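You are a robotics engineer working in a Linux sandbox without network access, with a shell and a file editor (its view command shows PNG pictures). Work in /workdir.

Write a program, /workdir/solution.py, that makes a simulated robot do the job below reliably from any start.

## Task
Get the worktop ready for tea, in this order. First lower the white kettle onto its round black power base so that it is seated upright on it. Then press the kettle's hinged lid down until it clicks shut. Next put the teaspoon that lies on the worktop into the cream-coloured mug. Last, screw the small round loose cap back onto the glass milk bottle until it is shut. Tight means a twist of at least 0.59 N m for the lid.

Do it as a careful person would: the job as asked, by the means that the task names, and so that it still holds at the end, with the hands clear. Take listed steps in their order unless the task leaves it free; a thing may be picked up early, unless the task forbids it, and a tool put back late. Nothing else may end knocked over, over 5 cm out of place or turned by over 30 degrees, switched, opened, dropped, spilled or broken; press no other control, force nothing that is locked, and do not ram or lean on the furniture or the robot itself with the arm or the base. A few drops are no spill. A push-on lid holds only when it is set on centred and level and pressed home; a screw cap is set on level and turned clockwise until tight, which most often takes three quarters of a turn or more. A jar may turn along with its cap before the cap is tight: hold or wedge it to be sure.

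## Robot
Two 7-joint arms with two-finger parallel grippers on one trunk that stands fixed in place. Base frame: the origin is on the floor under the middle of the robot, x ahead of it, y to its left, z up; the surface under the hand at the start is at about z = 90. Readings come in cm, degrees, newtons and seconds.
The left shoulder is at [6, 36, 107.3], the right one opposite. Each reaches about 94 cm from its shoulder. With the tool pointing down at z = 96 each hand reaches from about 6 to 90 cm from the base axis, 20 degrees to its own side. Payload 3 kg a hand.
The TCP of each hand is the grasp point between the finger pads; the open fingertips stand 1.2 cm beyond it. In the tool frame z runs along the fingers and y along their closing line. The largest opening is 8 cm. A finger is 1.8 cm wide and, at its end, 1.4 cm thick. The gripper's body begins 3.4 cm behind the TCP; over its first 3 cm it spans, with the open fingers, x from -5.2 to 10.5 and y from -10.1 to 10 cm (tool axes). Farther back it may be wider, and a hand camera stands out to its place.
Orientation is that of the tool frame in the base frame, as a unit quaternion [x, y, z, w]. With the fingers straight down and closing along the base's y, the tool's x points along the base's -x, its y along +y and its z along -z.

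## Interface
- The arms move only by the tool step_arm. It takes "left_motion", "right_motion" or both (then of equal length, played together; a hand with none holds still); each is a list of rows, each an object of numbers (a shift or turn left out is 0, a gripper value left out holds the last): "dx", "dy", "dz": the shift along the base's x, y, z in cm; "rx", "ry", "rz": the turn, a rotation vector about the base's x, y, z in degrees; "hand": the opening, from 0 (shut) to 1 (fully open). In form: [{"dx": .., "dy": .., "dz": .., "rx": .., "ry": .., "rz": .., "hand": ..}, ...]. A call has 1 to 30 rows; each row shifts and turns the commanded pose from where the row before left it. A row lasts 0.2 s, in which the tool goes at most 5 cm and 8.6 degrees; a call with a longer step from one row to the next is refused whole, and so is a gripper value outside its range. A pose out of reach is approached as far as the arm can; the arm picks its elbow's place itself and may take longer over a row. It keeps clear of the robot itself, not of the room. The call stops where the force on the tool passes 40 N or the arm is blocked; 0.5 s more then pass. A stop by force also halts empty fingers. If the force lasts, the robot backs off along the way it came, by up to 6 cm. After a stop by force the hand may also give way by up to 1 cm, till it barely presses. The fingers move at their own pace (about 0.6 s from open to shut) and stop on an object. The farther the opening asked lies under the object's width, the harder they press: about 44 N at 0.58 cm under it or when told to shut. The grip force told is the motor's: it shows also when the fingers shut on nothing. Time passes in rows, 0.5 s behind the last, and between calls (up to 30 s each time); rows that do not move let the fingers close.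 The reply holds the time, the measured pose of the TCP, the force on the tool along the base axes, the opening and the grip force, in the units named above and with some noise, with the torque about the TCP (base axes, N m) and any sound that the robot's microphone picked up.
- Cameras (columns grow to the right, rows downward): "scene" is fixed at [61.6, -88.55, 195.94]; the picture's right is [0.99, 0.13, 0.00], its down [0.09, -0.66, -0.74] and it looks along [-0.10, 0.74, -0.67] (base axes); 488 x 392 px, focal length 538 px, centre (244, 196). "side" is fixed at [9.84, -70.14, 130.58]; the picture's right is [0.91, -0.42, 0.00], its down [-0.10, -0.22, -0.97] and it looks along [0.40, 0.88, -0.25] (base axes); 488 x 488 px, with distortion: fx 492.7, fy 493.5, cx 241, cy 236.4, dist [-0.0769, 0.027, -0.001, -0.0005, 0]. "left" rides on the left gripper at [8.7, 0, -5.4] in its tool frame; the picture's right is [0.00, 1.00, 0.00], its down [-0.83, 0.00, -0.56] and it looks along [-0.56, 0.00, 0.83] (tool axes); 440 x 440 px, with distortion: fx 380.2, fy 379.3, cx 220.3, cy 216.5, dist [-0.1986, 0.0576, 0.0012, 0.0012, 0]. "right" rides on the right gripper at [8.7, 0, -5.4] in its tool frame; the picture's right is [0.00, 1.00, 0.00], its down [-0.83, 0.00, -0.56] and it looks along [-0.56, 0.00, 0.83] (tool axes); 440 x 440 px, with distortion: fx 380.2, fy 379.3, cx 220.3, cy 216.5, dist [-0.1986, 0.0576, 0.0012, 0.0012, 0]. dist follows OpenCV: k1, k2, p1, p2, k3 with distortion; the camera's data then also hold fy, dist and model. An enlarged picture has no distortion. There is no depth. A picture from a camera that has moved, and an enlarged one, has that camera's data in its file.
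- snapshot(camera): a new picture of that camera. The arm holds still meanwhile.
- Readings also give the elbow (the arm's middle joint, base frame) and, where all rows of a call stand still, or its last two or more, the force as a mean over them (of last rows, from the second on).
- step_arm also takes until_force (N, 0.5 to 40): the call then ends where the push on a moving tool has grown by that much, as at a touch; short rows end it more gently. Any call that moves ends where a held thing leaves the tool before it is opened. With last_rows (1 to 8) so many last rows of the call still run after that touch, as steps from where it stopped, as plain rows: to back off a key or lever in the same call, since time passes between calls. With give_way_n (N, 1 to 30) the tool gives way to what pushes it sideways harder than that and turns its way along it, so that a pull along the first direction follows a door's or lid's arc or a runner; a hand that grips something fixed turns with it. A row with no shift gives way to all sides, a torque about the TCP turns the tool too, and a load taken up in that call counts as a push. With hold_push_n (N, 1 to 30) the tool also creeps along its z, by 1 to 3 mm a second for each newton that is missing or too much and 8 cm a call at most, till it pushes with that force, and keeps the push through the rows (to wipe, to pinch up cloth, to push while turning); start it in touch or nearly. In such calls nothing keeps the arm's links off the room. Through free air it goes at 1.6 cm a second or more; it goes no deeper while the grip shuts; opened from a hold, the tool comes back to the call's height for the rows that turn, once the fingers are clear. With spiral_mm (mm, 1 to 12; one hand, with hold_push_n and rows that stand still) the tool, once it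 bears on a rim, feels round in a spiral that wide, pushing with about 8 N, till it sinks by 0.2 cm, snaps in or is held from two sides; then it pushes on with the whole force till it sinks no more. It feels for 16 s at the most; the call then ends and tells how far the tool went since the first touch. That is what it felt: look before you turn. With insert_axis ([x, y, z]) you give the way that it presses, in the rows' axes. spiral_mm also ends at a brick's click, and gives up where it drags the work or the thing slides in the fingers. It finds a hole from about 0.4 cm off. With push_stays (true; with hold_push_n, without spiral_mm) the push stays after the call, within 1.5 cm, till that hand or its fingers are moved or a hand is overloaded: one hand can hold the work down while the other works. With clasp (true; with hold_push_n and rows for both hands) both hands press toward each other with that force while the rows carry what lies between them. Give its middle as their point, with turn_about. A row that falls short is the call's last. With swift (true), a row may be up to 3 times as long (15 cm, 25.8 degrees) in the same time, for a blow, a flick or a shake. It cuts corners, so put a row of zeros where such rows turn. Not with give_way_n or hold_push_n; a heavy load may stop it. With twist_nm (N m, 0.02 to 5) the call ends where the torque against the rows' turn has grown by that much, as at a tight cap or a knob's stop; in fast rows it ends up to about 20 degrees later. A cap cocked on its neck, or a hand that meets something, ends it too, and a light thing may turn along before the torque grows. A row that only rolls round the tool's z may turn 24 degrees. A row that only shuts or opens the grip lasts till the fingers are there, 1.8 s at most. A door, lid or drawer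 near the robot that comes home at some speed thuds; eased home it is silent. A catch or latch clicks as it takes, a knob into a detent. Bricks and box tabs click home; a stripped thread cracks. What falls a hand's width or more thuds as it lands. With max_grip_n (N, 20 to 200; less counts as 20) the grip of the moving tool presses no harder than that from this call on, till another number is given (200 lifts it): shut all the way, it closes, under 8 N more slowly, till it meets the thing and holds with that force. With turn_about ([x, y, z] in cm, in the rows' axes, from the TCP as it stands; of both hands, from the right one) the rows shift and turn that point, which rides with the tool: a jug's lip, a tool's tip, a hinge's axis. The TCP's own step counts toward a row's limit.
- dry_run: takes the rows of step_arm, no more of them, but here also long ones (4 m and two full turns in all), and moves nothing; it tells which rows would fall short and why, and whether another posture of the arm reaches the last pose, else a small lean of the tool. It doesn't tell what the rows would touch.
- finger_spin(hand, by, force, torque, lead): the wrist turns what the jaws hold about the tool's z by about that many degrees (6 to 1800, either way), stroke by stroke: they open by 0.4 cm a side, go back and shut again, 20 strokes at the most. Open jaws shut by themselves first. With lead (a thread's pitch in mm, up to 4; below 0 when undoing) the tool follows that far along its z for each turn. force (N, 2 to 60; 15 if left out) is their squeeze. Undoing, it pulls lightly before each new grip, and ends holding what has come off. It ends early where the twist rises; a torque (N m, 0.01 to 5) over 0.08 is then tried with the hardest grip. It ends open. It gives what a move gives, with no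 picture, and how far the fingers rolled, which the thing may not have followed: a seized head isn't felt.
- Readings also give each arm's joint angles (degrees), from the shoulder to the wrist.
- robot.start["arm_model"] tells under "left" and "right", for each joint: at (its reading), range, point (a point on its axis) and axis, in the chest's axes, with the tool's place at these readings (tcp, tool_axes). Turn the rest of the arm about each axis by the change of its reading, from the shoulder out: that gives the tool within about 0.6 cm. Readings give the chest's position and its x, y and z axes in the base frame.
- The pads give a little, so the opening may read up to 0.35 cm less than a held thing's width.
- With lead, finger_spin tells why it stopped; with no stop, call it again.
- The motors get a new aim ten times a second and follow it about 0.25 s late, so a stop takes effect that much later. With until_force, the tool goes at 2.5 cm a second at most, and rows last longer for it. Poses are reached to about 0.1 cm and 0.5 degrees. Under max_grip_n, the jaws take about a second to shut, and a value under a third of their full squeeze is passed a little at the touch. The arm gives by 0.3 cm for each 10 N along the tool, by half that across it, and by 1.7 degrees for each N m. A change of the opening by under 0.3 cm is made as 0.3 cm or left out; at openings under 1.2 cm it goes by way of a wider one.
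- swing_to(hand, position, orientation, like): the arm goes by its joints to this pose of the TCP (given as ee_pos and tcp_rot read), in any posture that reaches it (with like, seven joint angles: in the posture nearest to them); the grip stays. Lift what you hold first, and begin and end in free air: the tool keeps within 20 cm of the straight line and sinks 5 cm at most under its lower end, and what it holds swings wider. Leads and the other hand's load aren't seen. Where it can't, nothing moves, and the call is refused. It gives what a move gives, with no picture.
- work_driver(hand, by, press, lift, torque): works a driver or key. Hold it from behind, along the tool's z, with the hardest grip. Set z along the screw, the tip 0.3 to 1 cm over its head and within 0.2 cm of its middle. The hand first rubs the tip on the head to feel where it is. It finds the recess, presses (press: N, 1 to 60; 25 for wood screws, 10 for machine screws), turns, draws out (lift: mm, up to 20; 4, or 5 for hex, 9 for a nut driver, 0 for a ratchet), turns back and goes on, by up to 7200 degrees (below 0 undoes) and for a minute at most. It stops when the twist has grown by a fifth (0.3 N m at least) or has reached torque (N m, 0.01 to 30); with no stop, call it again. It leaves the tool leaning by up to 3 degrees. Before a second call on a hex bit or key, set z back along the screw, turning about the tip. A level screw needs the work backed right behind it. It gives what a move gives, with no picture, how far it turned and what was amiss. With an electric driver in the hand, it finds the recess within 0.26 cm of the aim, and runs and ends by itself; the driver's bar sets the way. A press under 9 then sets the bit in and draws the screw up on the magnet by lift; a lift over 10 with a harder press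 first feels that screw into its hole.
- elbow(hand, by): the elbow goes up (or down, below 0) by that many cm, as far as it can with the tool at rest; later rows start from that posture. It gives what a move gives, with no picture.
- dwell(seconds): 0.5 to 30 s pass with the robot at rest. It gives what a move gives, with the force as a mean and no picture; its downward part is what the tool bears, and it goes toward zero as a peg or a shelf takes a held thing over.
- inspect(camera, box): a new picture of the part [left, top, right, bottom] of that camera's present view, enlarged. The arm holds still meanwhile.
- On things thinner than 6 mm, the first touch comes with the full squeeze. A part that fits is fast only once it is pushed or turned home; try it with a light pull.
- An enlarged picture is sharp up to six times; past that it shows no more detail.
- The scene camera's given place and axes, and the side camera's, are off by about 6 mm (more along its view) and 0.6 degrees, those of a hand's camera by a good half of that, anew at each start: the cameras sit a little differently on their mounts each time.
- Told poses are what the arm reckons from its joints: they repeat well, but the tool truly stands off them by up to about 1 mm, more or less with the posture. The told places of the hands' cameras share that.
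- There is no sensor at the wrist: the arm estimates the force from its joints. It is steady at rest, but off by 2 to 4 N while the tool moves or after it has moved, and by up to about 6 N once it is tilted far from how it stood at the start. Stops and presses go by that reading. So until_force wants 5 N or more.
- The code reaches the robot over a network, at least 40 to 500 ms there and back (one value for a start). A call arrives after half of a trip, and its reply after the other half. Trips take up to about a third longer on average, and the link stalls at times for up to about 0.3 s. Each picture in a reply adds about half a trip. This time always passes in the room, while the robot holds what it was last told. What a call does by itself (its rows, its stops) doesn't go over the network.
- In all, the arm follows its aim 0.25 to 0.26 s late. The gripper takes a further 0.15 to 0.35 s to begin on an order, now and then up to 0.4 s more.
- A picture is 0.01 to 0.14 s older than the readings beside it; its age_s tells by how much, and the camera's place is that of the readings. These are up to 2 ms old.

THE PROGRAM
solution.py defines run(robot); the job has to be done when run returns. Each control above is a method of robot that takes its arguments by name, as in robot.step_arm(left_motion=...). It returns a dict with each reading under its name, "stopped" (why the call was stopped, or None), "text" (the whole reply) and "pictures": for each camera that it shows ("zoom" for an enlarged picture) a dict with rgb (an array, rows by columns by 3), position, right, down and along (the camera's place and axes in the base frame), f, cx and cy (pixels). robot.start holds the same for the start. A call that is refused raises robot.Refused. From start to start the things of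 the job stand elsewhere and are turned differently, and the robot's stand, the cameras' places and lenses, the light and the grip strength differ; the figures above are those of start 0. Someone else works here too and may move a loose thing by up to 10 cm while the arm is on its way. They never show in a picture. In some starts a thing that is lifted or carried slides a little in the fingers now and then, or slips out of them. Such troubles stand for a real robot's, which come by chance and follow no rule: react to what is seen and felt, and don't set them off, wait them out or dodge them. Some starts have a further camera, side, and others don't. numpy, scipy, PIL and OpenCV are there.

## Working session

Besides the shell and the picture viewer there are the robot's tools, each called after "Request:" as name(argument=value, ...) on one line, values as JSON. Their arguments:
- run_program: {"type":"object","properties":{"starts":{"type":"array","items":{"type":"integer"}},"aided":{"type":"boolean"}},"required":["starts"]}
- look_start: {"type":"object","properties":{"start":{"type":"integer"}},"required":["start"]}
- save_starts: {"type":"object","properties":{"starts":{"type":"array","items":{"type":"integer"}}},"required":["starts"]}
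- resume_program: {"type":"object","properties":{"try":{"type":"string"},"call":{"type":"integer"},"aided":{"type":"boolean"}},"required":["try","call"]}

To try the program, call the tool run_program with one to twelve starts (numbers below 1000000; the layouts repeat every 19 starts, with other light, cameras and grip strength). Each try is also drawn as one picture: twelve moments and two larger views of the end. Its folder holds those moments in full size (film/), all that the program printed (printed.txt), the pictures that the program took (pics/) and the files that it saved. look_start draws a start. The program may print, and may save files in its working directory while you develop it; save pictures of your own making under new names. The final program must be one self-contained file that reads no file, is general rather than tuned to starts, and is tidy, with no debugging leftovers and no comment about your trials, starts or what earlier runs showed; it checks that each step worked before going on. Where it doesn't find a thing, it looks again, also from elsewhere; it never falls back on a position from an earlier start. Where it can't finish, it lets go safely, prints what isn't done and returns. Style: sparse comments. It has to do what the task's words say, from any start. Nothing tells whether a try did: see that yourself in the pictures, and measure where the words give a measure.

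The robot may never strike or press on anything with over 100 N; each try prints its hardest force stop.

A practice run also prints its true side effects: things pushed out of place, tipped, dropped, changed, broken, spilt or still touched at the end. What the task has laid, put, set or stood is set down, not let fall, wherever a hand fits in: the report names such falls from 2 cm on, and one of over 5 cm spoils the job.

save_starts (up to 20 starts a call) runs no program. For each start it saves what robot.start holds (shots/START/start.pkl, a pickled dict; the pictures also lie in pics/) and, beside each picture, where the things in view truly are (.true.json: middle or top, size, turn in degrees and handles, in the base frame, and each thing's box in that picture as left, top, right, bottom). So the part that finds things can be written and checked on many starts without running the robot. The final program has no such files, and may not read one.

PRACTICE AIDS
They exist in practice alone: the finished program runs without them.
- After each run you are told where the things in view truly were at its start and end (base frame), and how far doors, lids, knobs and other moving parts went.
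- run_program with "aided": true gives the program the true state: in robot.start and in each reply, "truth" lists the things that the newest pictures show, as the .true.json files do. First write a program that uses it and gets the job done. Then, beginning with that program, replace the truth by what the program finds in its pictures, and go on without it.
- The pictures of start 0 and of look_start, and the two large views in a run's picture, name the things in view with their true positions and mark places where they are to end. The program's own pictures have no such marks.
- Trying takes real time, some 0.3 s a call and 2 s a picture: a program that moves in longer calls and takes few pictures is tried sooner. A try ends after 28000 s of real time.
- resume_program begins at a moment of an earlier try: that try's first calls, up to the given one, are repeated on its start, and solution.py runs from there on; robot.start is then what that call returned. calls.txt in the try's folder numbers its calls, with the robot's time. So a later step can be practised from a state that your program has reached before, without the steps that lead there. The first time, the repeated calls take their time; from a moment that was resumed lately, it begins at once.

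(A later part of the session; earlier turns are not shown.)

```bash
cd /workdir && cat src/g_kitchen.py src/h_carry.py
```

```text
# ---------------------------------------------------------------- going about in the kitchen

POST = (-13, 0, 7, 0, 165)
UNSEEN = Solid([[(-DEPTH - 6, 0), (-300, 0), (0, 33)]])
SURVEY = [(-56, -18, 0), (-18, -20, 0), (-58, -50, 0), (-36, -58, 0), (-58, -80, 0)]
LOOK_LEFT = (0, 0, 0, 0, 0, 0, 75)
SURE = 0.25


def varied(plans, count):
    """The best plans whose postures differ from each other."""
    chosen = []
    for plan in plans:
        if len(chosen) < count and all(norm(plan.posture - other.posture) > 30 for other in chosen):
            chosen.append(plan)
    return chosen


class Kitchen:
    """What is known of the room and its things, and how the arms move and look about in it."""

    def __init__(self, rig):
        self.rig, self.kinds = rig, dict(KINDS)
        self.at, self.sights, self.waited, self.stowed = {}, {}, {}, set()
        pictures = [rig.snapshot(hand) for hand in HANDS]
        with suppress(Trouble):
            rig.travel("left", [rig.joints("left"), rig.joints("left") + LOOK_LEFT])
        pictures.append(rig.snapshot("left"))
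        self.room = settle(pictures, ROOM_EDGES, find_room(pictures), [], 2.4, 60)

    def note(self, name, pose, pictures=()):
        """Notes where a thing is, and the close pictures that show it there."""
        self.at[name], self.sights[name] = pose, list(pictures)

    def placed(self, *without):
        return [(pose, self.kinds[name].solid) for name, pose in self.at.items() if name not in without]

    def fixed(self, *without):
        return [(self.room, FURNITURE)] + self.placed(*without)

    def inset(self, poses):
        """How far the poses are from the worktop's front edge."""
        return place(inv(self.room) @ poses)[..., 0] + DEPTH

    def task(self, name):
        return Task(self.kinds[name].solid, self.at[name])

    def space(self, hand, *without, opening=None, posture=None, beside=None, extra=()):
        """Room for a hand, some things left out; by default for the arms and fingers as they stand."""
        rig, other = self.rig, partner(hand)
        beside = rig.joints(other) if beside is None else beside
        centres, radii = rig.arms[other].balls(beside[None], np.vstack([HAND_BALLS, finger_balls(8)]))
        robot = Solid(cylinders=[POST], balls=np.c_[centres[0], radii + 0.5])
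        return Space(rig.arms[hand], rig.joints(hand) if posture is None else posture,
                     [*self.fixed(*without), (np.eye(4), robot), *extra], (self.room, WORKTOP),
                     rig.opening(hand) if opening is None else opening)

    def hands_for(self, point):
        return sorted(HANDS, key=lambda hand: norm(self.rig.arms[hand].shoulder - point))

    def reach(self, hand, plans, space=None):
        """Takes the arm to the posture of the first plan to which there is a way; gives that plan."""
        space = space or self.space(hand)
        for margin, plan in itertools.product((2.5, 1.5, 0.8), varied(plans, 5)):
            route = space.route(plan.posture, margin)
            if route:
                self.rig.travel(hand, route)
                self.waited[hand] = place(self.rig.pose(hand))[2]
                return plan
        raise Trouble(f"there is no free way for the {hand} arm")

    def park(self, *hands):
        for hand in hands:
            postures = REST + np.outer([40, 25, 10, 0], np.eye(7)[0]) * (1 if hand == "left" else -1)
            best = postures[np.argmax(np.minimum(self.space(hand).clearance(postures), 5))]
            if np.abs(self.rig.joints(hand) - best).max() > 8:
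                self.reach(hand, [Plan(0, best, 0)])

    def view(self, point, distance, extra=(), n=1000):
        """A picture of a point by the nearer hand, from a free place that is as high over it as may be."""
        hand = self.hands_for(point)[0]
        space = self.space(hand, extra=extra)
        pitch, stretch = draw(40, 85, n), draw(0.9, 1.5, n)
        axes = turn(UP, draw(0, 360, n)) @ turn(LEFT, 90 + pitch) @ turn(UP, draw(0, 360, n))
        eyes = backed(frame(point, axes), distance * stretch)
        sight = point + np.linspace(0.3, 1, 14)[:, None, None] * (place(eyes) - point)
        merit = (0.4 * np.minimum(distance_to(space.obstacles[:len(self.at) + 2], sight).min(0), 8)
                 + 0.06 * np.minimum(pitch, 72) - 4 * np.maximum(stretch, 1.1))
        tools = eyes @ inv(self.rig.mounts[hand])
        self.reach(hand, space.sift(tools[:, None], merit=merit, tries=n, need=2.5, thrift=0.02), space)
        return self.rig.snapshot(hand)

    def survey(self):
        """Looks over the whole worktop from high up, and again from elsewhere for what is missing."""
        pictures, missing = [], [name for name in KINDS if name not in self.stowed]
        if self.at:
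            self.park(*HANDS)
        for spread in (0, 6, 10):
            for point in apply(self.room, SURVEY + level(RNG.normal(0, spread, (len(SURVEY), 3)))):
                with suppress(Trouble):
                    pictures.append(self.view(point, 52, [(self.room, UNSEEN)]))
            if not pictures:
                raise Trouble("the worktop cannot be seen")
            self.room = settle(pictures, ROOM_EDGES, self.room, [], 1.6, 60)
            chart = Chart(pictures, self.room @ frame((-37, -58, 0)), (42, 62), 4)
            for name in list(missing):
                pose, score = find(chart, self.kinds[name], self.room, self.placed(*missing), self.at.get(name))
                if score > SURE:
                    self.note(name, pose)
                    missing.remove(name)
            if not missing:
                break
        self.park(*HANDS)

    def look_at(self, name, distance):
        if name not in self.at:
            raise Trouble(f"the {name} is not to be found")
        spot, height = place(self.at[name]), self.kinds[name].keys[0][:, 2].mean()
        self.park(self.hands_for(spot + 0.5 * height * UP)[1])
        return self.view(spot + 0.5 * height * UP, distance + 0.8 * height)

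    def locate(self, name):
        """Finds a thing anew from close by."""
        pictures = []
        for distance in (24, 32, 40):
            with suppress(Trouble):
                pictures.append(self.look_at(name, distance))
                chart = Chart(pictures, frame(place(self.at[name])), (20, 20), 5)
                pose, score = find(chart, self.kinds[name], self.room, self.placed(name), self.at[name])
                if score > SURE:
                    return self.note(name, pose, pictures)
        raise Trouble(f"the {name} is not to be found")

    def confirm(self, name, picture):
        """Checks in a new picture that a thing still stands in its place, and measures it once more."""
        kind, others = self.kinds[name], self.placed(name)
        for pictures in (self.sights[name] + [picture], [picture]):
            pose = fit(pictures, kind, self.at[name], others)
            if likeness([picture], kind, pose, others) > SURE:
                self.note(name, pose, pictures)
                return pose
        raise Trouble(f"the {name} is no longer where it was")


# ---------------------------------------------------------------- picking up and carrying

# Tool poses in the thing's frame, the opening to come with, the range of widths that mean a hold,
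# and whether the hand's camera has the thing in full view.
Grasp = namedtuple("Grasp", "poses opening widths watched", defaults=[False])
Carry = namedtuple("Carry", "grasp track posture score")
LIFTS, ASKEW = (1.3, 3.7, 7.8, 11.0), 0.9
WEIGHTS = {"kettle": 10.8, "bottle": 4.0}


def by_handle(n):
    """Over and under the straight top of the handle, short of the bend that would make the kettle nod."""
    skew = RNG.choice([-1, 1], n) * draw(52, 75, n)
    bar = frame(xyz(9.6 - 0.9 / np.sin(np.radians(np.abs(skew))), 0, 17.98), turn(LEFT, -1))
    poses = bar @ backed(tool_pose((0, 0, 0), 180 + skew, 90, RNG.choice([-90, 90], n)), 0.3)
    return Grasp(poses, 4.6, (1.9, 3.1), True)


def by_rim(n):
    side = RNG.choice([-1, 1], n)
    poses = tool_pose(xyz(0, 6.05 * side, 17.9), 0, draw(-5, 30, n), RNG.choice([0, 180], n))
    return Grasp(frame(place(poses), turn(AHEAD, 5 * side) @ poses[:, :3, :3]), 4.0, (0.1, 1.0))


def by_neck(n):
    return Grasp(tool_pose((0, 0, 16), draw(0, 360, n), draw(35, 75, n), RNG.choice([0, 180], n)), 7.0, (3.2, 4.9))


def either_way(swing):
    """Turns of nearly a half circle may go the other way round."""
    swing = wrap(swing)
    return swing - 360 * np.sign(swing) * (np.abs(swing) > draw(110, 250, len(swing)))


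def rebased(track, start):
    """The track, bent a little so that it begins at the pose start."""
    part = np.r_[1, np.linspace(1, 0, len(track) - 3), 0, 0]
    return upright(place(track) + np.outer(part, place(start) - place(track[0])),
                   yaw_of(track) + part * wrap(yaw_of(start) - yaw_of(track[0])))


class Load:
    """A standing thing that a hand has just gripped. If its kind is given, the hand's camera keeps watch on it."""

    def __init__(self, rig, hand, name, pose, kind=None):
        self.rig, self.hand, self.name, self.width = rig, hand, name, rig.opening(hand)
        self.imprint = kind and Imprint(rig.snapshot(hand), kind, pose)
        self.held = self.first = inv(pose) @ rig.pose(hand)

    def pose(self):
        return self.rig.pose(self.hand) @ inv(self.held)

    def upright_at(self, height):
        return upright(level(place(self.pose()), height), yaw_of(self.pose()))

    def is_fast(self):
        """Allows for what the thing has slipped in the fingers; tells whether that is little."""
        if self.imprint:
            pose, share = self.imprint.follow(self.rig.snapshot(self.hand), self.pose(), place(self.held))
            if share < 0.55:
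                return False
            if norm(place(pose) - place(self.pose())) > 0.4:
                self.held = inv(pose) @ self.rig.pose(self.hand)
        slid, swivelled = norm(place(self.held) - place(self.first)), norm(turn_between(self.first, self.held))
        return abs(self.rig.opening(self.hand) - self.width) < 0.14 and slid < 1.0 and swivelled < 8

    def take(self, poses):
        """Takes the thing through the poses and to the last one, even if it slips; tells whether it is still fast."""
        self.rig.move(self.hand, poses @ self.held, 1.5, 5.0, ease=2)
        fast = self.is_fast()
        if norm(place(self.pose()) - place(poses[-1])) > 0.4:
            self.rig.move(self.hand, poses[-1] @ self.held, 0.5, 2.0)
        return fast


class Porter(Kitchen):
    """Takes hold of things, and carries the upright ones low over the worktop."""

    def __init__(self, rig):
        super().__init__(rig)
        self.origins = {}

    def room_around(self, name, poses):
        """The gap that a thing at each of the poses would have to all else."""
        shell = self.kinds[name].solid.shell
        return (distance_to(self.fixed(name), apply(poses, shell[:, :3])) - shell[:, 3]).min(-1)

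    def tracks(self, name, start, goal, swing, entry=0.0):
        """Ways for a thing: up, over on a curve while it turns by swing, down at the entry's offset, to the goal."""
        n, part = len(swing), np.linspace(0, 1, 12)
        a, b, c = (np.broadcast_to(point, (n, 3))[:, None] for point in (place(start), goal + entry, goal))
        arch = 4 * part * (1 - part)
        bow = arch * (RNG.normal(0, 0.18, (n, 1)) + RNG.normal(0, 0.15, (n, 1)) * (1 - 2 * part))
        way = level(a + part[:, None] * (b - a) + bow[..., None] * np.cross(UP, b - a), TOP)
        lead = RNG.normal(0, 15 + 0.15 * np.abs(swing)) * self.kinds[name].turns
        yaws = yaw_of(start)[..., None] + swing[:, None] * part + lead[:, None] * arch
        shell = self.kinds[name].solid.shell
        foot = shell[shell[:, 2] < 3]
        points, lifts = apply(upright(way, yaws), foot[:, :3]), np.full(yaws.shape, LIFTS[0])
        for tried, higher in zip([0, *LIFTS[1:]], LIFTS[1:]):
            gaps = distance_to(self.placed(name), points + tried * UP) - foot[:, 3]
            lifts[ndimage.binary_dilation(gaps.min(-1) < 0.9, [[1, 1, 1]])] = higher
        way[..., 2] += np.maximum(lifts, RNG.choice(LIFTS, (n, 1), p=[0.55, 0.15, 0.15, 0.15]))
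        return upright(np.concatenate([a, way, b, c], 1), np.pad(yaws, ((0, 0), (1, 2)), "edge"))

    def carries(self, hand, name, grasp, track, merit=0.0):
        """Ranks the ways of carrying a thing, one for each pair of a grasp pose and a track."""
        held = track @ grasp.poses[:, None]
        paths = np.concatenate([chain(backed(held[:, 0], 9), (held[:, 0], 3))[:, :-1], held,
                                blend(held[:, -1], backed(held[:, -1], 8), 3)], 1)
        poses, solid = np.pad(track, ((0, 0), (3, 3), (0, 0), (0, 0)), "edge"), self.kinds[name].solid
        space = self.space(hand, name, opening=grasp.opening)
        index = space.passable(paths, Task(solid, poses))[:1500]
        gap = self.room_around(name, track[index, 1:-2])
        inset = self.inset(track[index])
        fine = ((gap.min(1) > np.minimum(0.8, gap[:, [0, -1]].min(1).clip(0.1) - 0.3))
                & (inset.min(1) > np.minimum(5, inset[:, [0, -1]].min(1) - 0.5)))
        index, gap = index[fine], gap[fine]
        merit = (np.broadcast_to(merit, len(track))[index] + 0.3 * np.minimum(gap, 3).mean(1)
                 + np.minimum(gap.min(1), 1.5) - 2.0 * (place(track)[index, 1:-2, 2].mean(1) - TOP))
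        return [Carry(grasp._replace(poses=grasp.poses[index[k]]), track[index[k]], posture, score)
                for k, posture, score in space.sift(paths[index], Task(solid, poses[index]), merit, tries=1500)]

    def has_hold(self, hand, grasp):
        return grasp.widths[0] <= self.rig.opening(hand) <= grasp.widths[1]

    def check_hold(self, hand, name, grasp):
        if not self.has_hold(hand, grasp):
            raise Trouble(f"the {hand} hand does not hold the {name}")

    def set_down(self, hand, name, tool):
        """Lowers the hand at the tool pose until it bears; tells how far above that pose this was."""
        self.rig.glide(hand, lifted(tool, -1.0), 0.2, until_force=max(5.0, WEIGHTS.get(name, 0) + 2.5))
        return place(self.rig.pose(hand))[2] - place(tool)[2]

    def stand(self, load, pose):
        """Sets a load down; one that hangs askew is left to right itself between loosened fingers."""
        rig, hand, tool = self.rig, load.hand, pose @ load.held
        if self.set_down(hand, load.name, tool) > ASKEW:
            rig.grip(hand, rig.opening(hand) + 0.8)
            rig.glide(hand, tool, 0.2, until_force=12)
        else:
            rig.glide(hand, lifted(rig.pose(hand), np.clip(place(tool)[2] - place(rig.pose(hand))[2], -0.5, -0.1)), 0.1)

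    @contextmanager
    def gripping(self, hand, name, grasp):
        """Closes in on a standing thing, looking as it goes, and grips it; in the end lets go and backs away."""
        rig, waiting, depth = self.rig, self.rig.pose(hand), None
        try:
            for distances in ([6, 4], [2, 0]):
                tool = self.confirm(name, rig.snapshot(hand)) @ grasp.poses
                rig.move(hand, np.array([backed(tool, distance) for distance in distances]), until_force=8)
            depth = 8
            rig.grip(hand, 0)
            self.check_hold(hand, name, grasp)
            yield
        finally:
            rig.grip(hand, grasp.opening)
            rig.glide(hand, backed(rig.pose(hand), depth) if depth else waiting, 1.5, ease=3)

    def carry(self, hand, name, plans, land=None):
        """Carries a thing in short legs; if it slips or is held up, it is stood on the last free spot of its way."""
        if not plans:
            raise Trouble(f"there is no way to carry the {name}")
        self.rig.grip(hand, plans[0].grasp.opening)
        grasp, track, *_ = self.reach(hand, plans)
        with self.gripping(hand, name, grasp):
            track = rebased(track, self.at[name])
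            self.origins.setdefault(name, track[0])
            load = Load(self.rig, hand, name, track[0], self.kinds[name] if grasp.watched else None)
            way, retreat = np.concatenate([track[1:2], resample(track[1:-2], 1.8, 8)]), [track[1], track[0]]
            try:
                for leg in np.split(way, range(1, len(way), 3)):
                    fast, end = load.take(leg), leg[-1]
                    retreat = [end, lifted(end, -LIFTS[0])] if place(end)[2] < TOP + 1.4 else [end, *retreat]
                    if not fast:
                        raise Trouble(f"the {name} slid in the fingers")
                if land:
                    land(load, *track[-2:])
                else:
                    self.stand(load, track[-1])
                self.note(name, load.upright_at(place(track[-1])[2]))
            except Trouble:
                with suppress(Trouble):
                    for pose in retreat[:-1]:
                        self.check_hold(hand, name, grasp)
                        load.take(pose[None])
                self.note(name, load.upright_at(place(retreat[-1])[2]))
                if self.has_hold(hand, grasp):
                    self.stand(load, self.at[name])
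                raise

    def rise(self, hand):
        """Takes the hand straight up to the height at which it last waited; tells whether it got there."""
        tool = self.rig.pose(hand)
        return not self.rig.glide(hand, lifted(tool, max(0.1, self.waited[hand] - place(tool)[2])), 1.0, until_force=8)

    def bring(self, hand, name, held, plans):
        """Takes a small thing to a plan's posture, not over the basin or off the worktop; gives that plan."""
        if not self.rise(hand):
            raise Trouble(f"the {name} does not come free")
        shell = self.kinds[name].solid.shell
        pits = [(self.room, BRINK)] + [(pose, OVER_BASIN) for other, pose in self.at.items() if other == "basin"]
        return self.reach(hand, plans, self.space(hand).laden(np.c_[apply(inv(held), shell[:, :3]), shell[:, 3]], pits))

    @contextmanager
    def holding(self, hand, name, grasp, plans):
        """Grips a small flat thing and gives the tool's pose in its frame; after trouble it is laid down again."""
        rig = self.rig
        rig.grip(hand, grasp.opening)
        plan = self.reach(hand, plans)
        pose, held = self.confirm(name, rig.snapshot(hand)), grasp.poses[plan.index]
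        tool = pose @ held
        try:
            rig.move(hand, np.array([lifted(tool, 7), lifted(tool, 0.8)]), until_force=8)
            self.set_down(hand, name, tool)
            rig.move(hand, lifted(rig.pose(hand), 0.12))
            rig.grip(hand, 0)
            self.check_hold(hand, name, grasp)
            del self.at[name]
            yield inv(pose) @ rig.pose(hand)
        except Trouble:
            if self.has_hold(hand, grasp):
                with suppress(Trouble):
                    self.bring(hand, name, held, [plan])
                    self.note(name, pose)
                here = rig.pose(hand)
                rig.glide(hand, lifted(here, place(tool)[2] - 0.5 - place(here)[2]), 0.3, until_force=5)
            rig.grip(hand, grasp.opening)
            self.rise(hand)
            raise
```

```bash
cd /workdir && cat src/i_job.py
```

```text
# ---------------------------------------------------------------- the job

SEAT, CAP_REST, CAP_HOLD, TIGHT = 1.7, 18.4, 1.35, 0.59
SPOON_OPENING, SPOON_WIDTHS = 3.0, (0.08, 1.4)
CAP_OPENING, CAP_WIDTHS = 5.6, (3.9, 4.6)
MUG_ROOM = Solid(cylinders=[*KINDS["mug"].solid.cylinders, (0, 0, 4.8, 0, 6)], balls=KINDS["mug"].solid.balls)
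CAPPING_ROOM = Solid(cylinders=[*KINDS["bottle"].solid.cylinders,
                                (0, 0, 5, 18.8, 23), (0, 0, 12, 22.5, 34), (0, 0, 8, 34, 60)])
Capping = namedtuple("Capping", "holder grasp plan move score")


def spoon_grips(along, lean, skew=0, roll=180):
    """Tool poses in the spoon's frame, with the fingertips just over the worktop."""
    height = 0.1 + 1.2 * np.cos(np.radians(lean)) + 0.9 * np.abs(np.sin(np.radians(lean)))
    return tool_pose(xyz(along, 0, height), skew, lean, roll)


class Tea(Porter):
    """The steps of the job; each may be begun anew after trouble."""
    cord_is_taut = False

    # ------------------------------------------------------------ kettle

    def entries(self, n):
        """Offsets from the base's middle at which the kettle can come down clear of a cord that crosses it."""
        if "cord" not in self.at:
            return np.zeros((n, 3))
        offsets = draw(2.5, 12, (3000, 1)) * heading(draw(0, 360, 3000))
        cord = level(self.kinds["cord"].solid.balls)
        return np.resize(offsets[spacing(offsets, cord).min(1) > 9.3], (n, 3))

    def seatings(self, hand, stands, n=3000):
        """Ways of carrying the kettle onto its base; stands(yaws) gives where it starts for each final yaw."""
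        seat, grasp = place(self.at["base"]) + SEAT * UP, by_handle(1500)
        ends = upright(seat, yaw_of(self.room) + 180 + draw(-110, 110, 1500))[:, None]
        tools = (ends @ grasp.poses[:, None])[:, 0]
        plans = self.space(hand, "kettle", opening=grasp.opening).sift(
            chain(backed(tools, 8), (tools, 2)), Task(self.kinds["kettle"].solid, ends))
        if not plans:
            raise Trouble("the kettle's base is out of reach")
        index = RNG.choice([plan.index for plan in plans], n)
        yaws = yaw_of(ends[index, 0])
        starts = stands(yaws)
        swing, entries = either_way(yaws - yaw_of(starts)), self.entries(n)
        track, merit = self.tracks("kettle", starts, seat, swing, entries), -0.004 * np.abs(swing) - norm(entries)
        return self.carries(hand, "kettle", grasp._replace(poses=grasp.poses[index]), track, merit)

    def turnings(self, hand, n=1500):
        """Ways of turning the kettle on the worktop so that it can then be carried by its handle."""
        kettle = self.at["kettle"]

        def free(poses):
            return (self.room_around("kettle", poses) > 2.5) & (self.inset(poses) > 9)

        def stands(yaws):
            shifts = level(RNG.normal(0, 7, (4, len(yaws), 3)))
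            poses = upright(place(kettle) + shifts, yaws + RNG.normal(0, 50, len(yaws)))
            return poses[np.argmax([free(row) for row in poses], 0), np.arange(len(yaws))]

        onward = list(itertools.islice((plan for plan in self.seatings(hand, stands) if free(plan.track[0])), 30))
        if not onward:
            return []
        goals = np.resize([plan.track[0] for plan in onward], (n, 4, 4))
        swing = either_way(yaw_of(goals) - yaw_of(kettle))
        track = self.tracks("kettle", kettle, place(goals), swing)
        merit = np.resize([plan.score for plan in onward], n) - 0.008 * np.abs(swing)
        return (self.carries(hand, "kettle", by_handle(n), track, merit)
                or self.carries(hand, "kettle", by_rim(n), track, merit))

    def feel_for_seat(self, load, entry, seat):
        """Lowers the kettle onto its base; where it bears early, it makes sure that the rim beside is higher still."""
        rig, hand = self.rig, load.hand

        def probe(pose):
            rig.move(hand, np.array([lifted(load.pose(), 1.2), lifted(pose, 2.0)]) @ load.held, 0.5, ease=1)
            return self.set_down(hand, "kettle", pose @ load.held)

        height = self.set_down(hand, "kettle", entry @ load.held)
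        if "cord" in self.at:
            sweep = np.array([entry, shifted(seat, 0.6 * unit(place(seat) - place(entry)))])
            rig.move(hand, lifted(sweep, height + 0.4) @ load.held, 0.3)
            load.take(lifted(seat, height + 0.4)[None])
            height = self.set_down(hand, "kettle", seat @ load.held)
        if 0.15 < height < ASKEW and not self.cord_is_taut:
            if probe(shifted(seat, 3 * unit(level(rig.arms[hand].shoulder - place(seat))))) < height + 0.25:
                raise Trouble("the base's recess is not to be felt")
            height = probe(seat)
        if not -0.8 < height < ASKEW + 0.6 * self.cord_is_taut:
            raise Trouble("the kettle does not meet its base")
        rig.move(hand, lifted(rig.pose(hand), -0.15))

    def locate_base(self):
        """Finds the base anew. A cord over one side is noted, to be swept off; one right across it has no slack."""
        self.locate("base")
        cord = level(cord_over(self.sights["base"][-1], self.at["base"], self.room) - place(self.at["base"]))
        ends = max(itertools.combinations(cord, 2), key=lambda pair: norm(pair[0] - pair[1]), default=None)
        self.cord_is_taut = len(cord) > 20 and bool(norm(np.mean(ends, 0)) < 2.8)
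        if len(cord) > 2 and not self.cord_is_taut:
            solid = Solid(balls=[(x, y, z, 0.6) for x, y, _ in cord for z in (3, 4.7)])
            self.kinds["cord"] = Kind(solid, outline=None, keys=(), marks=(), turns=False)
            self.note("cord", frame(place(self.at["base"])))

    def locate_kettle(self):
        if self.rig.clicks:
            self.kinds["kettle"] = kettle_kind(0)
        self.locate("kettle")

    def seat_kettle(self):
        self.at.pop("cord", None)
        self.survey()
        self.locate_kettle()
        if "base" not in self.stowed:
            self.locate_base()
        hand = self.hands_for(place(self.at["base"]))[0]
        plans = self.seatings(hand, lambda _: self.at["kettle"])
        if not plans:
            self.carry(hand, "kettle", self.turnings(hand))
            self.locate_kettle()
            plans = self.seatings(hand, lambda _: self.at["kettle"])
        self.carry(hand, "kettle", plans, self.feel_for_seat)
        self.at.pop("cord", None)
        self.stowed |= {"kettle", "base"}
        self.locate_kettle()
        if norm(level(place(self.at["kettle"]) - place(self.at["base"]))) > (3 if self.cord_is_taut else 1.5):
            raise Trouble("the kettle is not seated on its base")

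    # ------------------------------------------------------------ lid

    def finger_ways(self, hand, tips, spread, lid_angle, merit=0.0):
        """Paths that take the shut fingers' tips through rows of points in the kettle's frame; with their plans."""
        n = len(tips)
        axes = tool_pose((0, 0, 0), 180 + draw(-spread, spread, n), draw(15, 78, n), draw(0, 360, n))[:, None, :3, :3]
        paths = self.at["kettle"] @ backed(frame(tips, axes), 1.0)
        task = Task(kettle_kind(lid_angle).solid, self.at["kettle"])
        return paths, self.space(hand, "kettle", opening=0).sift(paths, task, merit, 1200, thrift=0.02)

    def lid_pushes(self, hand):
        return self.finger_ways(hand, np.tile(polyline([(13, 0, 28.6), (4, 0, 28.6)], 3), (800, 1, 1)), 100, 55)

    def lid_presses(self, hand, n=1500):
        """Presses on the knob or, where that is out of reach, on the lid beside it."""
        spots = xyz(draw(-3, 2.5, n), RNG.choice([-3.6, 3.6], n), 20.4)
        spots[::3] = apply(lid_frame(0), KNOB)
        return self.finger_ways(hand, spots[:, None] + xyz(0, 0, [5, 2.5, 0]), 180, 0, spots[:, 2] - 0.3 * spots[:, 0])

    def shut_lid(self):
        rig, hand, shut = self.rig, self.hands_for(place(self.at["kettle"]))[0], kettle_kind(0)
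        rig.grip(hand, 0)
        if self.kinds["kettle"] is KINDS["kettle"]:
            paths, plans = self.lid_pushes(hand)
            path = paths[self.reach(hand, plans).index]
            rig.glide(hand, path, 0.5, until_force=7)
            rig.move(hand, path[0])
            if marked([self.look_at("kettle", 24)], shut.marks, self.at["kettle"], self.room) < 0.5:
                raise Trouble("the kettle's lid is still up")
            self.kinds["kettle"] = shut
        paths, plans = self.lid_presses(hand)
        path = paths[self.reach(hand, plans).index]
        pressed = rig.glide(hand, lifted(path[-1], -1), 0.3, until_force=7 if rig.clicks else 20)
        rig.move(hand, path[0])
        if not pressed:
            raise Trouble("the kettle's lid is not to be felt")

    # ------------------------------------------------------------ spoon

    def spoon_picks(self, hand, spoons, grips, merit=0.0):
        paths = chain(lifted(spoons @ grips, 11), (spoons @ grips, 3))
        task = Task(KINDS["spoon"].solid, spoons[..., None, :, :])
        return self.space(hand, "spoon", opening=SPOON_OPENING).sift(paths, task, merit)

    def spoon_drops(self, hand, held, posture=None, n=200):
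        """Paths that stand the spoon in the mug, bowl first, and then leave it; with their plans."""
        azimuth = draw(0, 360, n)
        tips = frame(place(self.at["mug"]) + 1.2 * heading(azimuth) + 0.6 * UP,
                     turn(UP, azimuth) @ turn(LEFT, draw(70, 82, n)))
        tools = tips @ frame(-SPOON_TIP) @ held
        paths = chain(lifted(tools, 12), (tools, 4), (lifted(backed(tools, 4), 5), 2))
        space = self.space(hand, "spoon", "mug", opening=SPOON_OPENING, posture=posture)
        return paths, space.sift(paths, Task(MUG_ROOM, self.at["mug"]), thrift=0.015)

    def plan_spoon(self, n=600):
        """The hand, its grasp and its plans for picking the spoon up so that it can go into the mug."""
        along, lean = draw(-5, -3, n), draw(0, 45, n)
        grasp = Grasp(spoon_grips(along, lean), SPOON_OPENING, SPOON_WIDTHS)
        merit, options = -0.03 * np.abs(lean - 25) - 0.4 * np.abs(along + 3.6), []
        self.park(*HANDS)
        for hand in HANDS:
            for pick in self.spoon_picks(hand, self.at["spoon"], grasp.poses, merit)[:40:4]:
                drops = self.spoon_drops(hand, grasp.poses[pick.index], pick.posture)[1]
                options += [(pick.score + drop.score, hand, pick) for drop in drops[:1]]
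        options.sort(key=lambda option: -option[0])
        return options and (options[0][1], grasp, [pick for _, hand, pick in options if hand == options[0][1]])

    def spoon_shifts(self, n=2000):
        """The hand and its plans for laying a hemmed-in spoon where it can be gripped well."""
        spoon = self.at["spoon"]
        goals = upright(place(spoon) + level(RNG.normal(0, 12, (n, 3))), draw(0, 360, n))
        goals = goals[(self.room_around("spoon", goals) > 4) & (self.inset(goals) > 10)]
        for hand in self.hands_for(place(spoon)):
            plans = self.spoon_picks(hand, goals, spoon_grips(-3.6, 25))[:40]
            if plans:
                ends, skew = np.resize(goals[[plan.index for plan in plans]], (n, 4, 4)), draw(-35, 35, n)
                grips = lifted(spoon_grips(draw(-2, 1.5, n), draw(-55, 55, n), skew, RNG.choice([0, 180], n)), 0.2)
                track = self.tracks("spoon", spoon, place(ends), wrap(yaw_of(ends) - yaw_of(spoon) - skew))
                plans = self.carries(hand, "spoon", Grasp(grips, 4.0, SPOON_WIDTHS), track, -0.03 * np.abs(skew))
            if plans:
                return hand, plans
        raise Trouble("there is no way to take the spoon")

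    def see_spoon(self, hand, held):
        """The tool's pose in the frame of the spoon that it holds, or None if the spoon's bowl does not show."""
        rig = self.rig
        held, score = spoon_in_hand(rig.snapshot(hand), rig.pose(hand), held, rig.opening(hand) < 0.35)
        return held if score > 0.17 else None

    def aim_spoon(self, hand, grasp, held):
        """Brings the spoon over the mug; gives the path that takes it in, and how it sits in the fingers."""
        for _ in range(4):
            paths, plans = self.spoon_drops(hand, held)
            path = paths[self.bring(hand, "spoon", held, plans).index]
            self.check_hold(hand, "spoon", grasp)
            planned, held = apply(path[4] @ inv(held), SPOON_TIP), self.see_spoon(hand, held)
            if held is None:
                break
            miss = planned - apply(path[4] @ inv(held), SPOON_TIP)
            if norm(miss) < 0.9:
                return shifted(path, miss), held
        raise Trouble("the spoon does not sit well in the fingers")

    def insert_spoon(self):
        rig = self.rig
        self.locate("spoon")
        choice = self.plan_spoon()
        if not choice:
            hand, plans = self.spoon_shifts()
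            self.carry(hand, "spoon", plans)
            self.locate("spoon")
            choice = self.plan_spoon()
        if not choice:
            raise Trouble("there is no way to get the spoon into the mug")
        hand, grasp, picks = choice
        with self.holding(hand, "spoon", grasp, picks) as held:
            path, held = self.aim_spoon(hand, grasp, held)
            rig.move(hand, np.array([path[0], lifted(path[4], 1.5)]), 1.0, until_force=6)
            if self.see_spoon(hand, held) is not None:
                raise Trouble("the spoon's bowl still shows, so it is not in the mug")
            if self.set_down(hand, "spoon", path[4]) < -0.9:
                raise Trouble("the mug's bottom is not to be felt")
            rig.grip(hand, SPOON_OPENING)
            rig.move(hand, path[5:], 1.0, ease=2)

    def put_spoon(self):
        self.at.pop("spoon", None)
        self.survey()
        self.locate("mug")
        if "spoon" in self.at:
            self.kinds["mug"] = KINDS["mug"]
            self.insert_spoon()
        self.kinds["mug"] = mug_kind(True)
        if not any(spoon_in_mug(self.look_at("mug", distance), self.at["mug"]) > 0.27 for distance in (24, 20, 28)):
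            raise Trouble("the spoon is not in the mug")
        self.stowed.add("spoon")

    # ------------------------------------------------------------ bottle

    def body_grips(self, hand, stands, merit):
        """Tool poses at which a hand holds the bottle's body at each of the stands, with their plans."""
        n = len(stands)
        tools = backed(tool_pose(place(lifted(stands, draw(5, 7.5, n))), draw(0, 360, n), draw(82, 91, n), 180), 0.6)
        space, task = self.space(hand, "bottle", opening=8), Task(CAPPING_ROOM, stands[:, None])
        return tools, space.sift(chain(backed(tools, 9), (tools, 3)), task, merit, 1500)

    def cap_picks(self, hand, stand, **setting):
        grasp = Grasp(tool_pose(CAP_HOLD * UP, np.arange(0, 360, 10.0)), 6.5, CAP_WIDTHS)
        tools = self.at["cap"] @ grasp.poses
        bottle = (stand, KINDS["bottle"].solid)
        space = self.space(hand, "cap", "bottle", opening=grasp.opening, extra=[bottle], **setting)
        return grasp, space.sift(chain(lifted(tools, 10), (tools, 3)), self.task("cap"), thrift=0.015)

    def twists(self, hand, stand, **setting):
        """Sweeps by which a hand can turn the cap clockwise after it has come down on the bottle, with their plans."""
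        sweeps, rolls = (grid.ravel() for grid in np.meshgrid([310, 260, 160], np.arange(0, 360, 10.0)))
        heights = CAP_REST + CAP_HOLD + np.r_[5, 2.5, np.zeros(17)]
        turned = np.outer(sweeps, np.r_[0, 0, np.linspace(0, 1, 17)])
        paths = tool_pose(place(stand) + heights[:, None] * UP, rolls[:, None] - turned)
        space = self.space(hand, "bottle", "cap", opening=CAP_OPENING, **setting)
        return sweeps, space.sift(paths, merit=0.01 * sweeps, thrift=0.01)

    def bottle_moves(self, goal, leeway=0.0, n=500):
        """The hand and its plans for carrying the bottle to a point, or within some leeway of it."""
        misses = draw(0, leeway, n)
        goals = goal + misses[:, None] * heading(draw(0, 360, n))
        for hand in self.hands_for((place(self.at["bottle"]) + goal) / 2):
            track = self.tracks("bottle", self.at["bottle"], goals, np.zeros(n))
            plans = self.carries(hand, "bottle", by_neck(n), track, -misses)
            if plans:
                break
        return hand, plans

    def cappings(self, n=1200):
        """Ways to cap the bottle: the hand that holds it, its grasp and plan, and how the bottle gets there."""
        bottle = self.at["bottle"]
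        stands = upright(apply(self.room, xyz(draw(6 - DEPTH, -44, n), draw(-100, -20, n), 0)), yaw_of(bottle))
        stands = np.concatenate([stands[self.room_around("bottle", stands) > 3], np.tile(bottle, (80, 1, 1))])
        stands = stands[norm(place(stands) - place(self.at["cap"])) > 13]
        way, options = norm(place(stands) - place(bottle)), []
        for holder in HANDS:
            tools, plans = self.body_grips(holder, stands, 3.0 * (way < 0.1) - 0.03 * way)
            best = {plan.index: plan for plan in plans[::-1]}
            options += [(holder, plan, tools[plan.index]) for plan in best.values()]
        for holder, plan, tool in sorted(options, key=lambda option: -option[1].score)[:60]:
            stand, capper = stands[plan.index], partner(holder)
            beside = self.rig.arms[holder].solve(tool[None], plan.posture[None])[0][0]
            twists = self.twists(capper, stand, beside=beside)[1]
            picks = twists and self.cap_picks(capper, stand, beside=beside, posture=twists[0].posture)[1]
            move = self.bottle_moves(place(stand)) if picks and way[plan.index] > 0.1 else None
            if picks and (not move or move[1]):
                score = plan.score + twists[0].score + picks[0].score + (move[1][0].score if move else 5)
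                yield Capping(holder, Grasp(inv(stand) @ tool, 8, (6.5, 7.6)), plan, move, score)

    def screw(self, hand, sweep):
        """Turns the cap in strokes until the wrist feels it tight; tells the greatest twist that it took."""
        rig, twists = self.rig, []

        def strain(readings):
            return max(readings) - np.median(twists[:8]) if readings else 0.0

        for attempt in range(6):
            turned = strained = 0
            while turned < sweep and strained < 40 and strain(twists) < TIGHT + 0.25:
                easy = strain(twists[-3:]) < 0.3
                step = min(15 if easy else 5, sweep - turned)
                rig.roll(hand, -step, 5 if easy else 2.5, **({"hold_push_n": 6} if easy else {}))
                turned, strained = turned + step, strained + step * (not easy)
                twists.append(rig.twist(hand))
            if attempt == 0 and turned < 160:
                rig.roll(hand, turned, 5)
                raise Trouble("the cap sits cocked on the neck")
            if strain(twists) > TIGHT + 0.15:
                break
            rig.grip(hand, CAP_OPENING)
            rig.roll(hand, turned, 8)
            rig.grip(hand, 0)
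        return strain(twists)

    def cap_is_held(self, picture, cap):
        """Whether a picture shows the cap level at its pose in the fingers, or a little lower."""
        return max(likeness([picture], KINDS["cap"], lifted(cap, -sunk), []) for sunk in np.arange(0, 0.9, 0.1)) > SURE

    def screw_cap_on(self, hand):
        """Picks the cap up, sets it on the bottle and screws it down; tells the twist that it took."""
        rig, plans = self.rig, self.twists(hand, self.at["bottle"])[1]
        if not plans:
            raise Trouble("there is no way to turn the cap")
        grasp, plans = self.cap_picks(hand, self.at["bottle"], posture=plans[0].posture)
        with self.holding(hand, "cap", grasp, plans) as held:
            held = inv(fit([rig.snapshot(hand)], KINDS["cap"], rig.pose(hand) @ inv(held), [])) @ rig.pose(hand)
            sweeps, plans = self.twists(hand, self.at["bottle"])
            sweep = sweeps[self.bring(hand, "cap", held, plans).index]
            picture, cap = rig.snapshot(hand), rig.pose(hand) @ inv(held)
            if not (self.has_hold(hand, grasp) and self.cap_is_held(picture, cap)):
                raise Trouble("the cap does not sit well in the fingers")
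            tool = shifted(rig.pose(hand), place(self.confirm("bottle", picture)) + CAP_REST * UP - place(cap))
            rig.move(hand, np.array([lifted(tool, 4), lifted(tool, 2)]), 1.0, until_force=6)
            height = self.set_down(hand, "cap", tool)
            if not -0.6 < height < 1.0:
                raise Trouble("the cap does not meet the bottle's mouth")
            if height > 0.2:
                rig.grip(hand, 5.0)
                rig.move(hand, tool, 0.3, until_force=6)
                rig.grip(hand, 0)
            twist = self.screw(hand, sweep)
            rig.grip(hand, CAP_OPENING)
            self.rise(hand)
        return twist

    def cap_bottle(self):
        rig = self.rig
        self.survey()
        self.locate("cap")
        self.locate("bottle")
        self.park(*HANDS)
        cappings = list(itertools.islice(self.cappings(), 8))
        if not cappings:
            raise Trouble("there is no place where the bottle can be capped")
        holder, grasp, plan, move, _ = max(cappings, key=lambda capping: capping.score)
        if move:
            self.carry(move[0], "bottle", move[1])
            self.park(partner(holder))
        rig.grip(holder, grasp.opening)
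        self.reach(holder, [plan])
        with self.gripping(holder, "bottle", grasp):
            twist = self.screw_cap_on(partner(holder))
            self.kinds["bottle"] = bottle_kind(True)
            self.stowed.add("cap")
        if twist < TIGHT + 0.05:
            raise Trouble("the cap is not tight")

    def return_bottle(self):
        """Puts the bottle back where it was taken from, if it had to be moved."""
        if "bottle" in self.origins:
            self.survey()
            self.locate("bottle")
            home = place(self.origins["bottle"])
            if norm(place(self.at["bottle"]) - home) > 3:
                self.park(*HANDS)
                hand, plans = self.bottle_moves(home, 2.5)
                self.carry(hand, "bottle", plans)
                self.locate("bottle")
            if norm(place(self.at["bottle"]) - home) > 3.5:
                raise Trouble("the bottle is not back in its place")

    def stand_clear(self):
        self.park(*HANDS)


def achieved(step, attempts=8):
    for _ in range(attempts):
        try:
            step()
            return True
        except Trouble as trouble:
            print(f"{step.__name__}: {trouble}")
    return False


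def run(robot):
    tea = Tea(Rig(robot))
    job = {"seat the kettle on its base": tea.seat_kettle, "shut the kettle's lid": tea.shut_lid,
           "put the teaspoon into the mug": tea.put_spoon, "screw the cap onto the bottle": tea.cap_bottle}
    tidying = {"put the bottle back": tea.return_bottle, "take the hands clear": tea.stand_clear}
    undone = list(itertools.dropwhile(lambda words: achieved(job[words]), job))
    undone += [words for words, step in tidying.items() if not achieved(step)]
    undone += ["get the cord out from under the kettle"] * tea.cord_is_taut
    print("Not done: " + "; ".join(undone) if undone else "All done.")
```

```bash
cd /workdir && cat tools/build.sh tools/devtail.py tools/sm.sh tools/lg.sh; tools/build.sh dev; wc -l solution.py
```

```text
#!/bin/bash
# build.sh final | dev | truth
cd /workdir; cat src/*.py > solution.py
if [ "$1" != final ]; then cat tools/devtail.py >> solution.py; echo "OVERRIDE = $([ "$1" = truth ] && echo True || echo False)" >> solution.py; fi
[ -n "$2" ] && cat $2 >> solution.py
python3 -c "import ast;ast.parse(open('solution.py').read())" && wc -l solution.py


# ================================================================ development only
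import json as _json, time as _time, traceback as _tb
np.set_printoptions(precision=2, suppress=True, linewidth=220)
_NAMES = {'kettle': 'kettle', 'base': 'kettle base', 'mug': 'mug', 'spoon': 'teaspoon', 'bottle': 'glass milk bottle', 'cap': 'lid', 'timer': 'kitchen timer'}
_T, _META, _STATE = {}, [], {'n': 0, 'tag': '', 't': 0, 'k': None, 'calls': 0}


def _wanted(t):
    if t['name'] == 'lid':
        return t['size'][0] < 6
    if t['name'] == 'mug':
        return bool(_STATE['k']) and norm(apply(inv(_STATE['k'].room), np.array(t['centre']))[:2] - [-16.4, -68.6]) > 5
    return True


def _true(name):
    t = _T.get(_NAMES.get(name))
    if t is None:
        return None
    c = np.array(t.get('centre', t.get('top')), float)
    y = t.get('yaw', 0)
    c[2] = t['foot_top_z'][0] if 'foot_top_z' in t else c[2] - 1.7
    return upright(c - {'kettle': 3.1, 'mug': 1.9}.get(name, 0) * heading(y), y)


def _err(k, name, pose):
    t = _true(name)
    if t is None or pose is None:
        return 'at %s' % (None if pose is None else np.r_[place(pose), yaw_of(pose)])
    return 'err %s yaw %.1f tilt %s%s' % (place(pose) - place(t), wrap(yaw_of(pose) - yaw_of(t)) * k.kinds[name].turns, _T[_NAMES[name]].get('tilt'), ' XXX' if norm(level(place(pose) - place(t))) > 1.5 else '')


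_out, _print = open('log.txt', 'w'), print


def print(*a, **k):
    _print(*a, file=_out, flush=True)
    if not str(a[0]).startswith('['):
        _print(*[str(x)[:100] for x in a])


def _log(*a):
    print('[%5.1f #%d p%d]' % (_STATE['t'], _STATE['calls'], _STATE['n']), *a, flush=True)


def _patch(cls, name):
    def deco(f):
        old = getattr(cls, name)
        setattr(cls, name, lambda self, *a, **k: f(old, self, *a, **k))
    return deco


@_patch(Rig, 'call')
def _(old, self, name, **k):
    _STATE['calls'] += 1
    r = old(self, name, **k)
    _STATE['t'] = r.get('t', _STATE['t'])
    for t in filter(_wanted, r.get('truth') or []):
        p = _T.get(t['name'])
        if p and 'now' in t and abs(t['now'] - p['now']) > 1:
            _log('   truth:', t['name'], p['now'], '->', t['now'])
        if p and t['name'] in _NAMES.values() and norm(np.subtract(t.get('centre', t.get('top')), p.get('centre', p.get('top')))) > 1 and name == 'snapshot':
            _log('   truth: moved', t['name'], p.get('centre', p.get('top')), '->', t.get('centre', t.get('top')), t.get('yaw'), t.get('tilt'))
        _T[t['name']] = t
    if (r.get('stopped') and not (k.get('until_force') and 'as much as was asked' in r['stopped'] and len(_STATE.get('down', '')))) or r.get('heard'):
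        _log('   ', name, 'stopped:', (r.get('stopped') or '')[:110], 'heard:', r.get('heard'))
    return r


@_patch(Rig, 'snapshot')
def _(old, self, hand):
    p = old(self, hand)
    tool = self.pose(hand)
    k = _STATE['k']
    _STATE['n'] += 1
    _META.append(dict(hand=hand, tool=tool.tolist(), mount=self.mounts[hand].tolist(), opening=self.opening(hand), tag=_STATE['tag'], t=_STATE['t'],
                      truth=self.read.get('truth'), at={n: v.tolist() for n, v in k.at.items()} if k else {}, room=k.room.tolist() if k else None))
    return p


@_patch(Kitchen, '__init__')
def _(old, self, rig):
    old(self, rig)
    _STATE['k'] = self
    for t in filter(_wanted, rig.robot.start.get('truth') or []):
        _T[t['name']] = t
    _STATE['k'] = self
    _log('room', place(self.room), yaw_of(self.room))


@_patch(Kitchen, 'survey')
def _(old, self, *a):
    _STATE['tag'] = 'survey'
    r = old(self, *a)
    _log('surveyed; room', place(self.room), yaw_of(self.room), r)
    _STATE['tag'] = ''
    return r


@_patch(Kitchen, 'locate')
def _(old, self, name, *a, **k):
    _STATE['tag'] = 'locate ' + name
    try:
        return old(self, name, *a, **k)
    finally:
        _STATE['tag'] = ''


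_find, _like = find, likeness


def likeness(*a, **k):
    _STATE['like'] = _like(*a, **k)
    return _STATE['like']


def find(chart, kind, *a, **k):
    pose, score = _find(chart, kind, *a, **k)
    K = _STATE['k']
    name = next((n for n in K.kinds if K.kinds[n] is kind), None)
    _log('find', name, '%.2f' % score, _err(K, name, pose))
    return pose, score


@_patch(Kitchen, 'confirm')
def _(old, self, name, picture):
    _META[-1]['tag'] = 'confirm ' + name
    before = _err(self, name, self.at.get(name))
    try:
        pose = old(self, name, picture)
        _log('confirm', name, '%.2f' % _STATE['like'], _err(self, name, pose))
    except Trouble:
        _log('confirm', name, '%.2f' % _STATE['like'], 'FAILED; expected', before)
        raise
    return pose


_sih, _sim, _marked = spoon_in_hand, spoon_in_mug, marked


def spoon_in_hand(picture, tool, held, rolled):
    _META[-1]['tag'] = 'inhand'
    h, score = _sih(picture, tool, held, rolled)
    t = _T.get('teaspoon')
    _log('spoon_in_hand %.2f' % score, 'rolled', rolled, 'pitch %.0f' % norm(turn_between(held, h)), 'shift', place(h) - place(held),
         'centre', apply(tool @ inv(h), [0, 0, 0.7]), t and (t['centre'], t.get('tilt')))
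    return h, score


def spoon_in_mug(picture, mug):
    _META[-1]['tag'] = 'inmug'
    score = _sim(picture, mug)
    _log('spoon_in_mug %.2f' % score)
    return score


def marked(pictures, marks, poses, room):
    r = _marked(pictures, marks, poses, room)
    if _STATE.get('step') == 'shut_lid':
        _log('lid marked %.2f' % r)
    return r


@_patch(Tea, 'cap_is_held')
def _(old, self, picture, cap):
    _META[-1]['tag'] = 'capheld'
    t = _T.get('lid')
    _log('cap_is_held', np.array([likeness([picture], KINDS["cap"], lifted(cap, -s), []) for s in np.arange(0, 0.9, 0.1)]), _err(self, 'cap', cap))
    return old(self, picture, cap)


@_patch(Tea, 'screw')
def _(old, self, hand, sweep):
    _STATE['tw'], _STATE['side'] = [], []
    try:
        r = old(self, hand, sweep)
        _log('screwed %.2f' % r, 'sweep', sweep, place(self.rig.pose(hand)))
        _STATE['after'] = 1
        return r
    finally:
        _log('twists', *['%.0f' % (100 * t) for t in _STATE['tw']])
        _log('sides', *['%.0f' % t for t in _STATE['side']])


@_patch(Rig, 'twist')
def _(old, self, hand):
    _STATE['tw'].append(old(self, hand))
    _STATE['side'].append(np.hypot(*self.read[hand + '_force'][:2]))
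    return old(self, hand)


@_patch(Imprint, 'follow')
def _(old, self, picture, pose, pivot):
    _META[-1]['tag'] = 'follow'
    new, share = old(self, picture, pose, pivot)
    _STATE['follow'] = 's%.2f d%.1f p%.1f a%.0f' % (share, norm(place(new) - place(pose)), norm(apply(new, pivot) - apply(pose, pivot)), norm(turn_between(new, pose)))
    return new, share


@_patch(Load, 'is_fast')
def _(old, self):
    _STATE['follow'] = ''
    r = old(self)
    t = _T.get(_NAMES[_STATE['carry']])
    _STATE['legs'].append('[%.1f w%.2f %s%s%s]' % (place(self.pose())[2] - TOP, self.rig.opening(self.hand), _STATE['follow'], ' t%d' % t.get('tilt', 0) if self.rig.read.get('truth') and t else '', '' if r else ' LOOSE'))
    return r


@_patch(Kitchen, 'reach')
def _(old, self, hand, plans, *a):
    p = old(self, hand, plans, *a)
    if p.score:
        _log('reach', hand, 'n', len(plans), 'score %.1f' % p.score, p.posture.round(), 'off %.1f' % np.abs(self.rig.joints(hand) - p.posture).max())
    return p


@_patch(Rig, 'grip')
def _(old, self, hand, opening, *a):
    w = old(self, hand, opening, *a)
    if _STATE.pop('after', 0):
        _log('let go', self.read[hand + '_wrist_torque'], self.read[hand + '_force'])
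    if opening == 0:
        _STATE['z'] = place(self.pose(hand))[2]
        _log('grip', hand, self.opening(hand), self.read[hand + '_finger_force'], place(self.pose(hand)))
    return w


def _kb():
    k, b = _T.get('kettle'), _T.get('kettle base')
    return ['| kettle', place(_true('kettle')), 't', k.get('tilt'), 'base', place(_true('base')), 'yaw', b.get('yaw'), 't', b.get('tilt')] if k and b else []


@_patch(Tea, 'locate_base')
def _(old, self):
    old(self)
    c = level(cord_over(self.sights["base"][-1], self.at["base"], self.room) - place(self.at["base"]))
    _log('cord', len(c), 'nearest %.1f' % norm(c).min(initial=99), self.cord_is_taut, *_kb())


@_patch(Porter, 'set_down')
def _(old, self, hand, *a, **k):
    _STATE['down'] = 'x'
    r = old(self, hand, *a, **k)
    _STATE['down'] = ''
    _log('set_down', hand, '%.2f' % r, self.rig.read[hand + '_force'], self.rig.read[hand + '_wrist_torque'], self.rig.opening(hand), *(_kb() if a[0] == 'kettle' else []))
    return r


@_patch(Porter, 'carry')
def _(old, self, hand, name, plans, *a, **k):
    if plans:
        t = plans[0].track
        _log('carry', name, hand, 'from', place(t[0]), 'yaw', yaw_of(t[[0, -1]]).round(), 'to', place(t[-1]), 'entry', (place(t[-2]) - place(t[-1]))[:2].round(1), 'lifts', (place(t)[1:-2, 2] - TOP).round().astype(int), 'open', plans[0].grasp.opening)
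    _STATE['carry'], _STATE['legs'] = name, []
    try:
        return old(self, hand, name, plans, *a, **k)
    finally:
        _log('legs', *_STATE['legs'])


for _n in ('seat_kettle', 'shut_lid', 'put_spoon', 'cap_bottle', 'return_bottle', 'stand_clear'):
    def _wrap(n):
        old = getattr(Tea, n)

        def step(self, *a):
            _log('=====', n)
            _STATE['step'] = n
            try:
                return old(self, *a)
            except Trouble as e:
                _log('TROUBLE', e)
                raise
        step.__name__, step.__doc__ = n, old.__doc__
        setattr(Tea, n, step)
    _wrap(_n)


_run = run


def run(robot):
    try:
        _run(robot)
    finally:
        _log('end; cpu %.0f' % _time.process_time())
        _json.dump(_META, open('meta.json', 'w'))
#!/bin/bash
# sm.sh RUN: one line per try
for d in /workdir/runs/$(printf %03d $1)_start*; do f=$d/log.txt; s=${d##*start}
echo "$s L$((s%19)) seat[$(grep -E 'set_down .*\| kettle|set_down left .* 2\.[3-6][0-9]?$' $f | awk '{for(i=1;i<=NF;i++) if($i=="set_down") printf "%s ",$(i+2)}')] click:$(grep -c 'heard: .*click' $f) inmug:$(grep spoon_in_mug $f | awk '{printf "%s ",$NF}') screwed:$(grep -o 'screwed [0-9.]*' $f | cut -d' ' -f2 | tr '\n' ' ') n$(grep '] twists' $f | awk '{printf "%d ",NF-5}') XXX:$(grep -c XXX $f) $(grep -o 'cpu.*' $f) $(grep TROUBLE $f | sed 's/.*TROUBLE/|/' | cut -c1-60 | tr '\n' ' ')"
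done
#!/bin/bash
# lg.sh run start [extra exclusion regex]
f=$(ls -d /workdir/runs/$(printf %03d $1)_start$2)/log.txt
grep -vE "reach |find (basin|scale|timer)|truth: moved mug|^[a-z_]+: ${3:+|$3}" $f | sed -E 's/; the commanded.*heard/ heard/; s/  +/ /g' | cut -c1-${W:-200}
2143 solution.py
2143 solution.py
```

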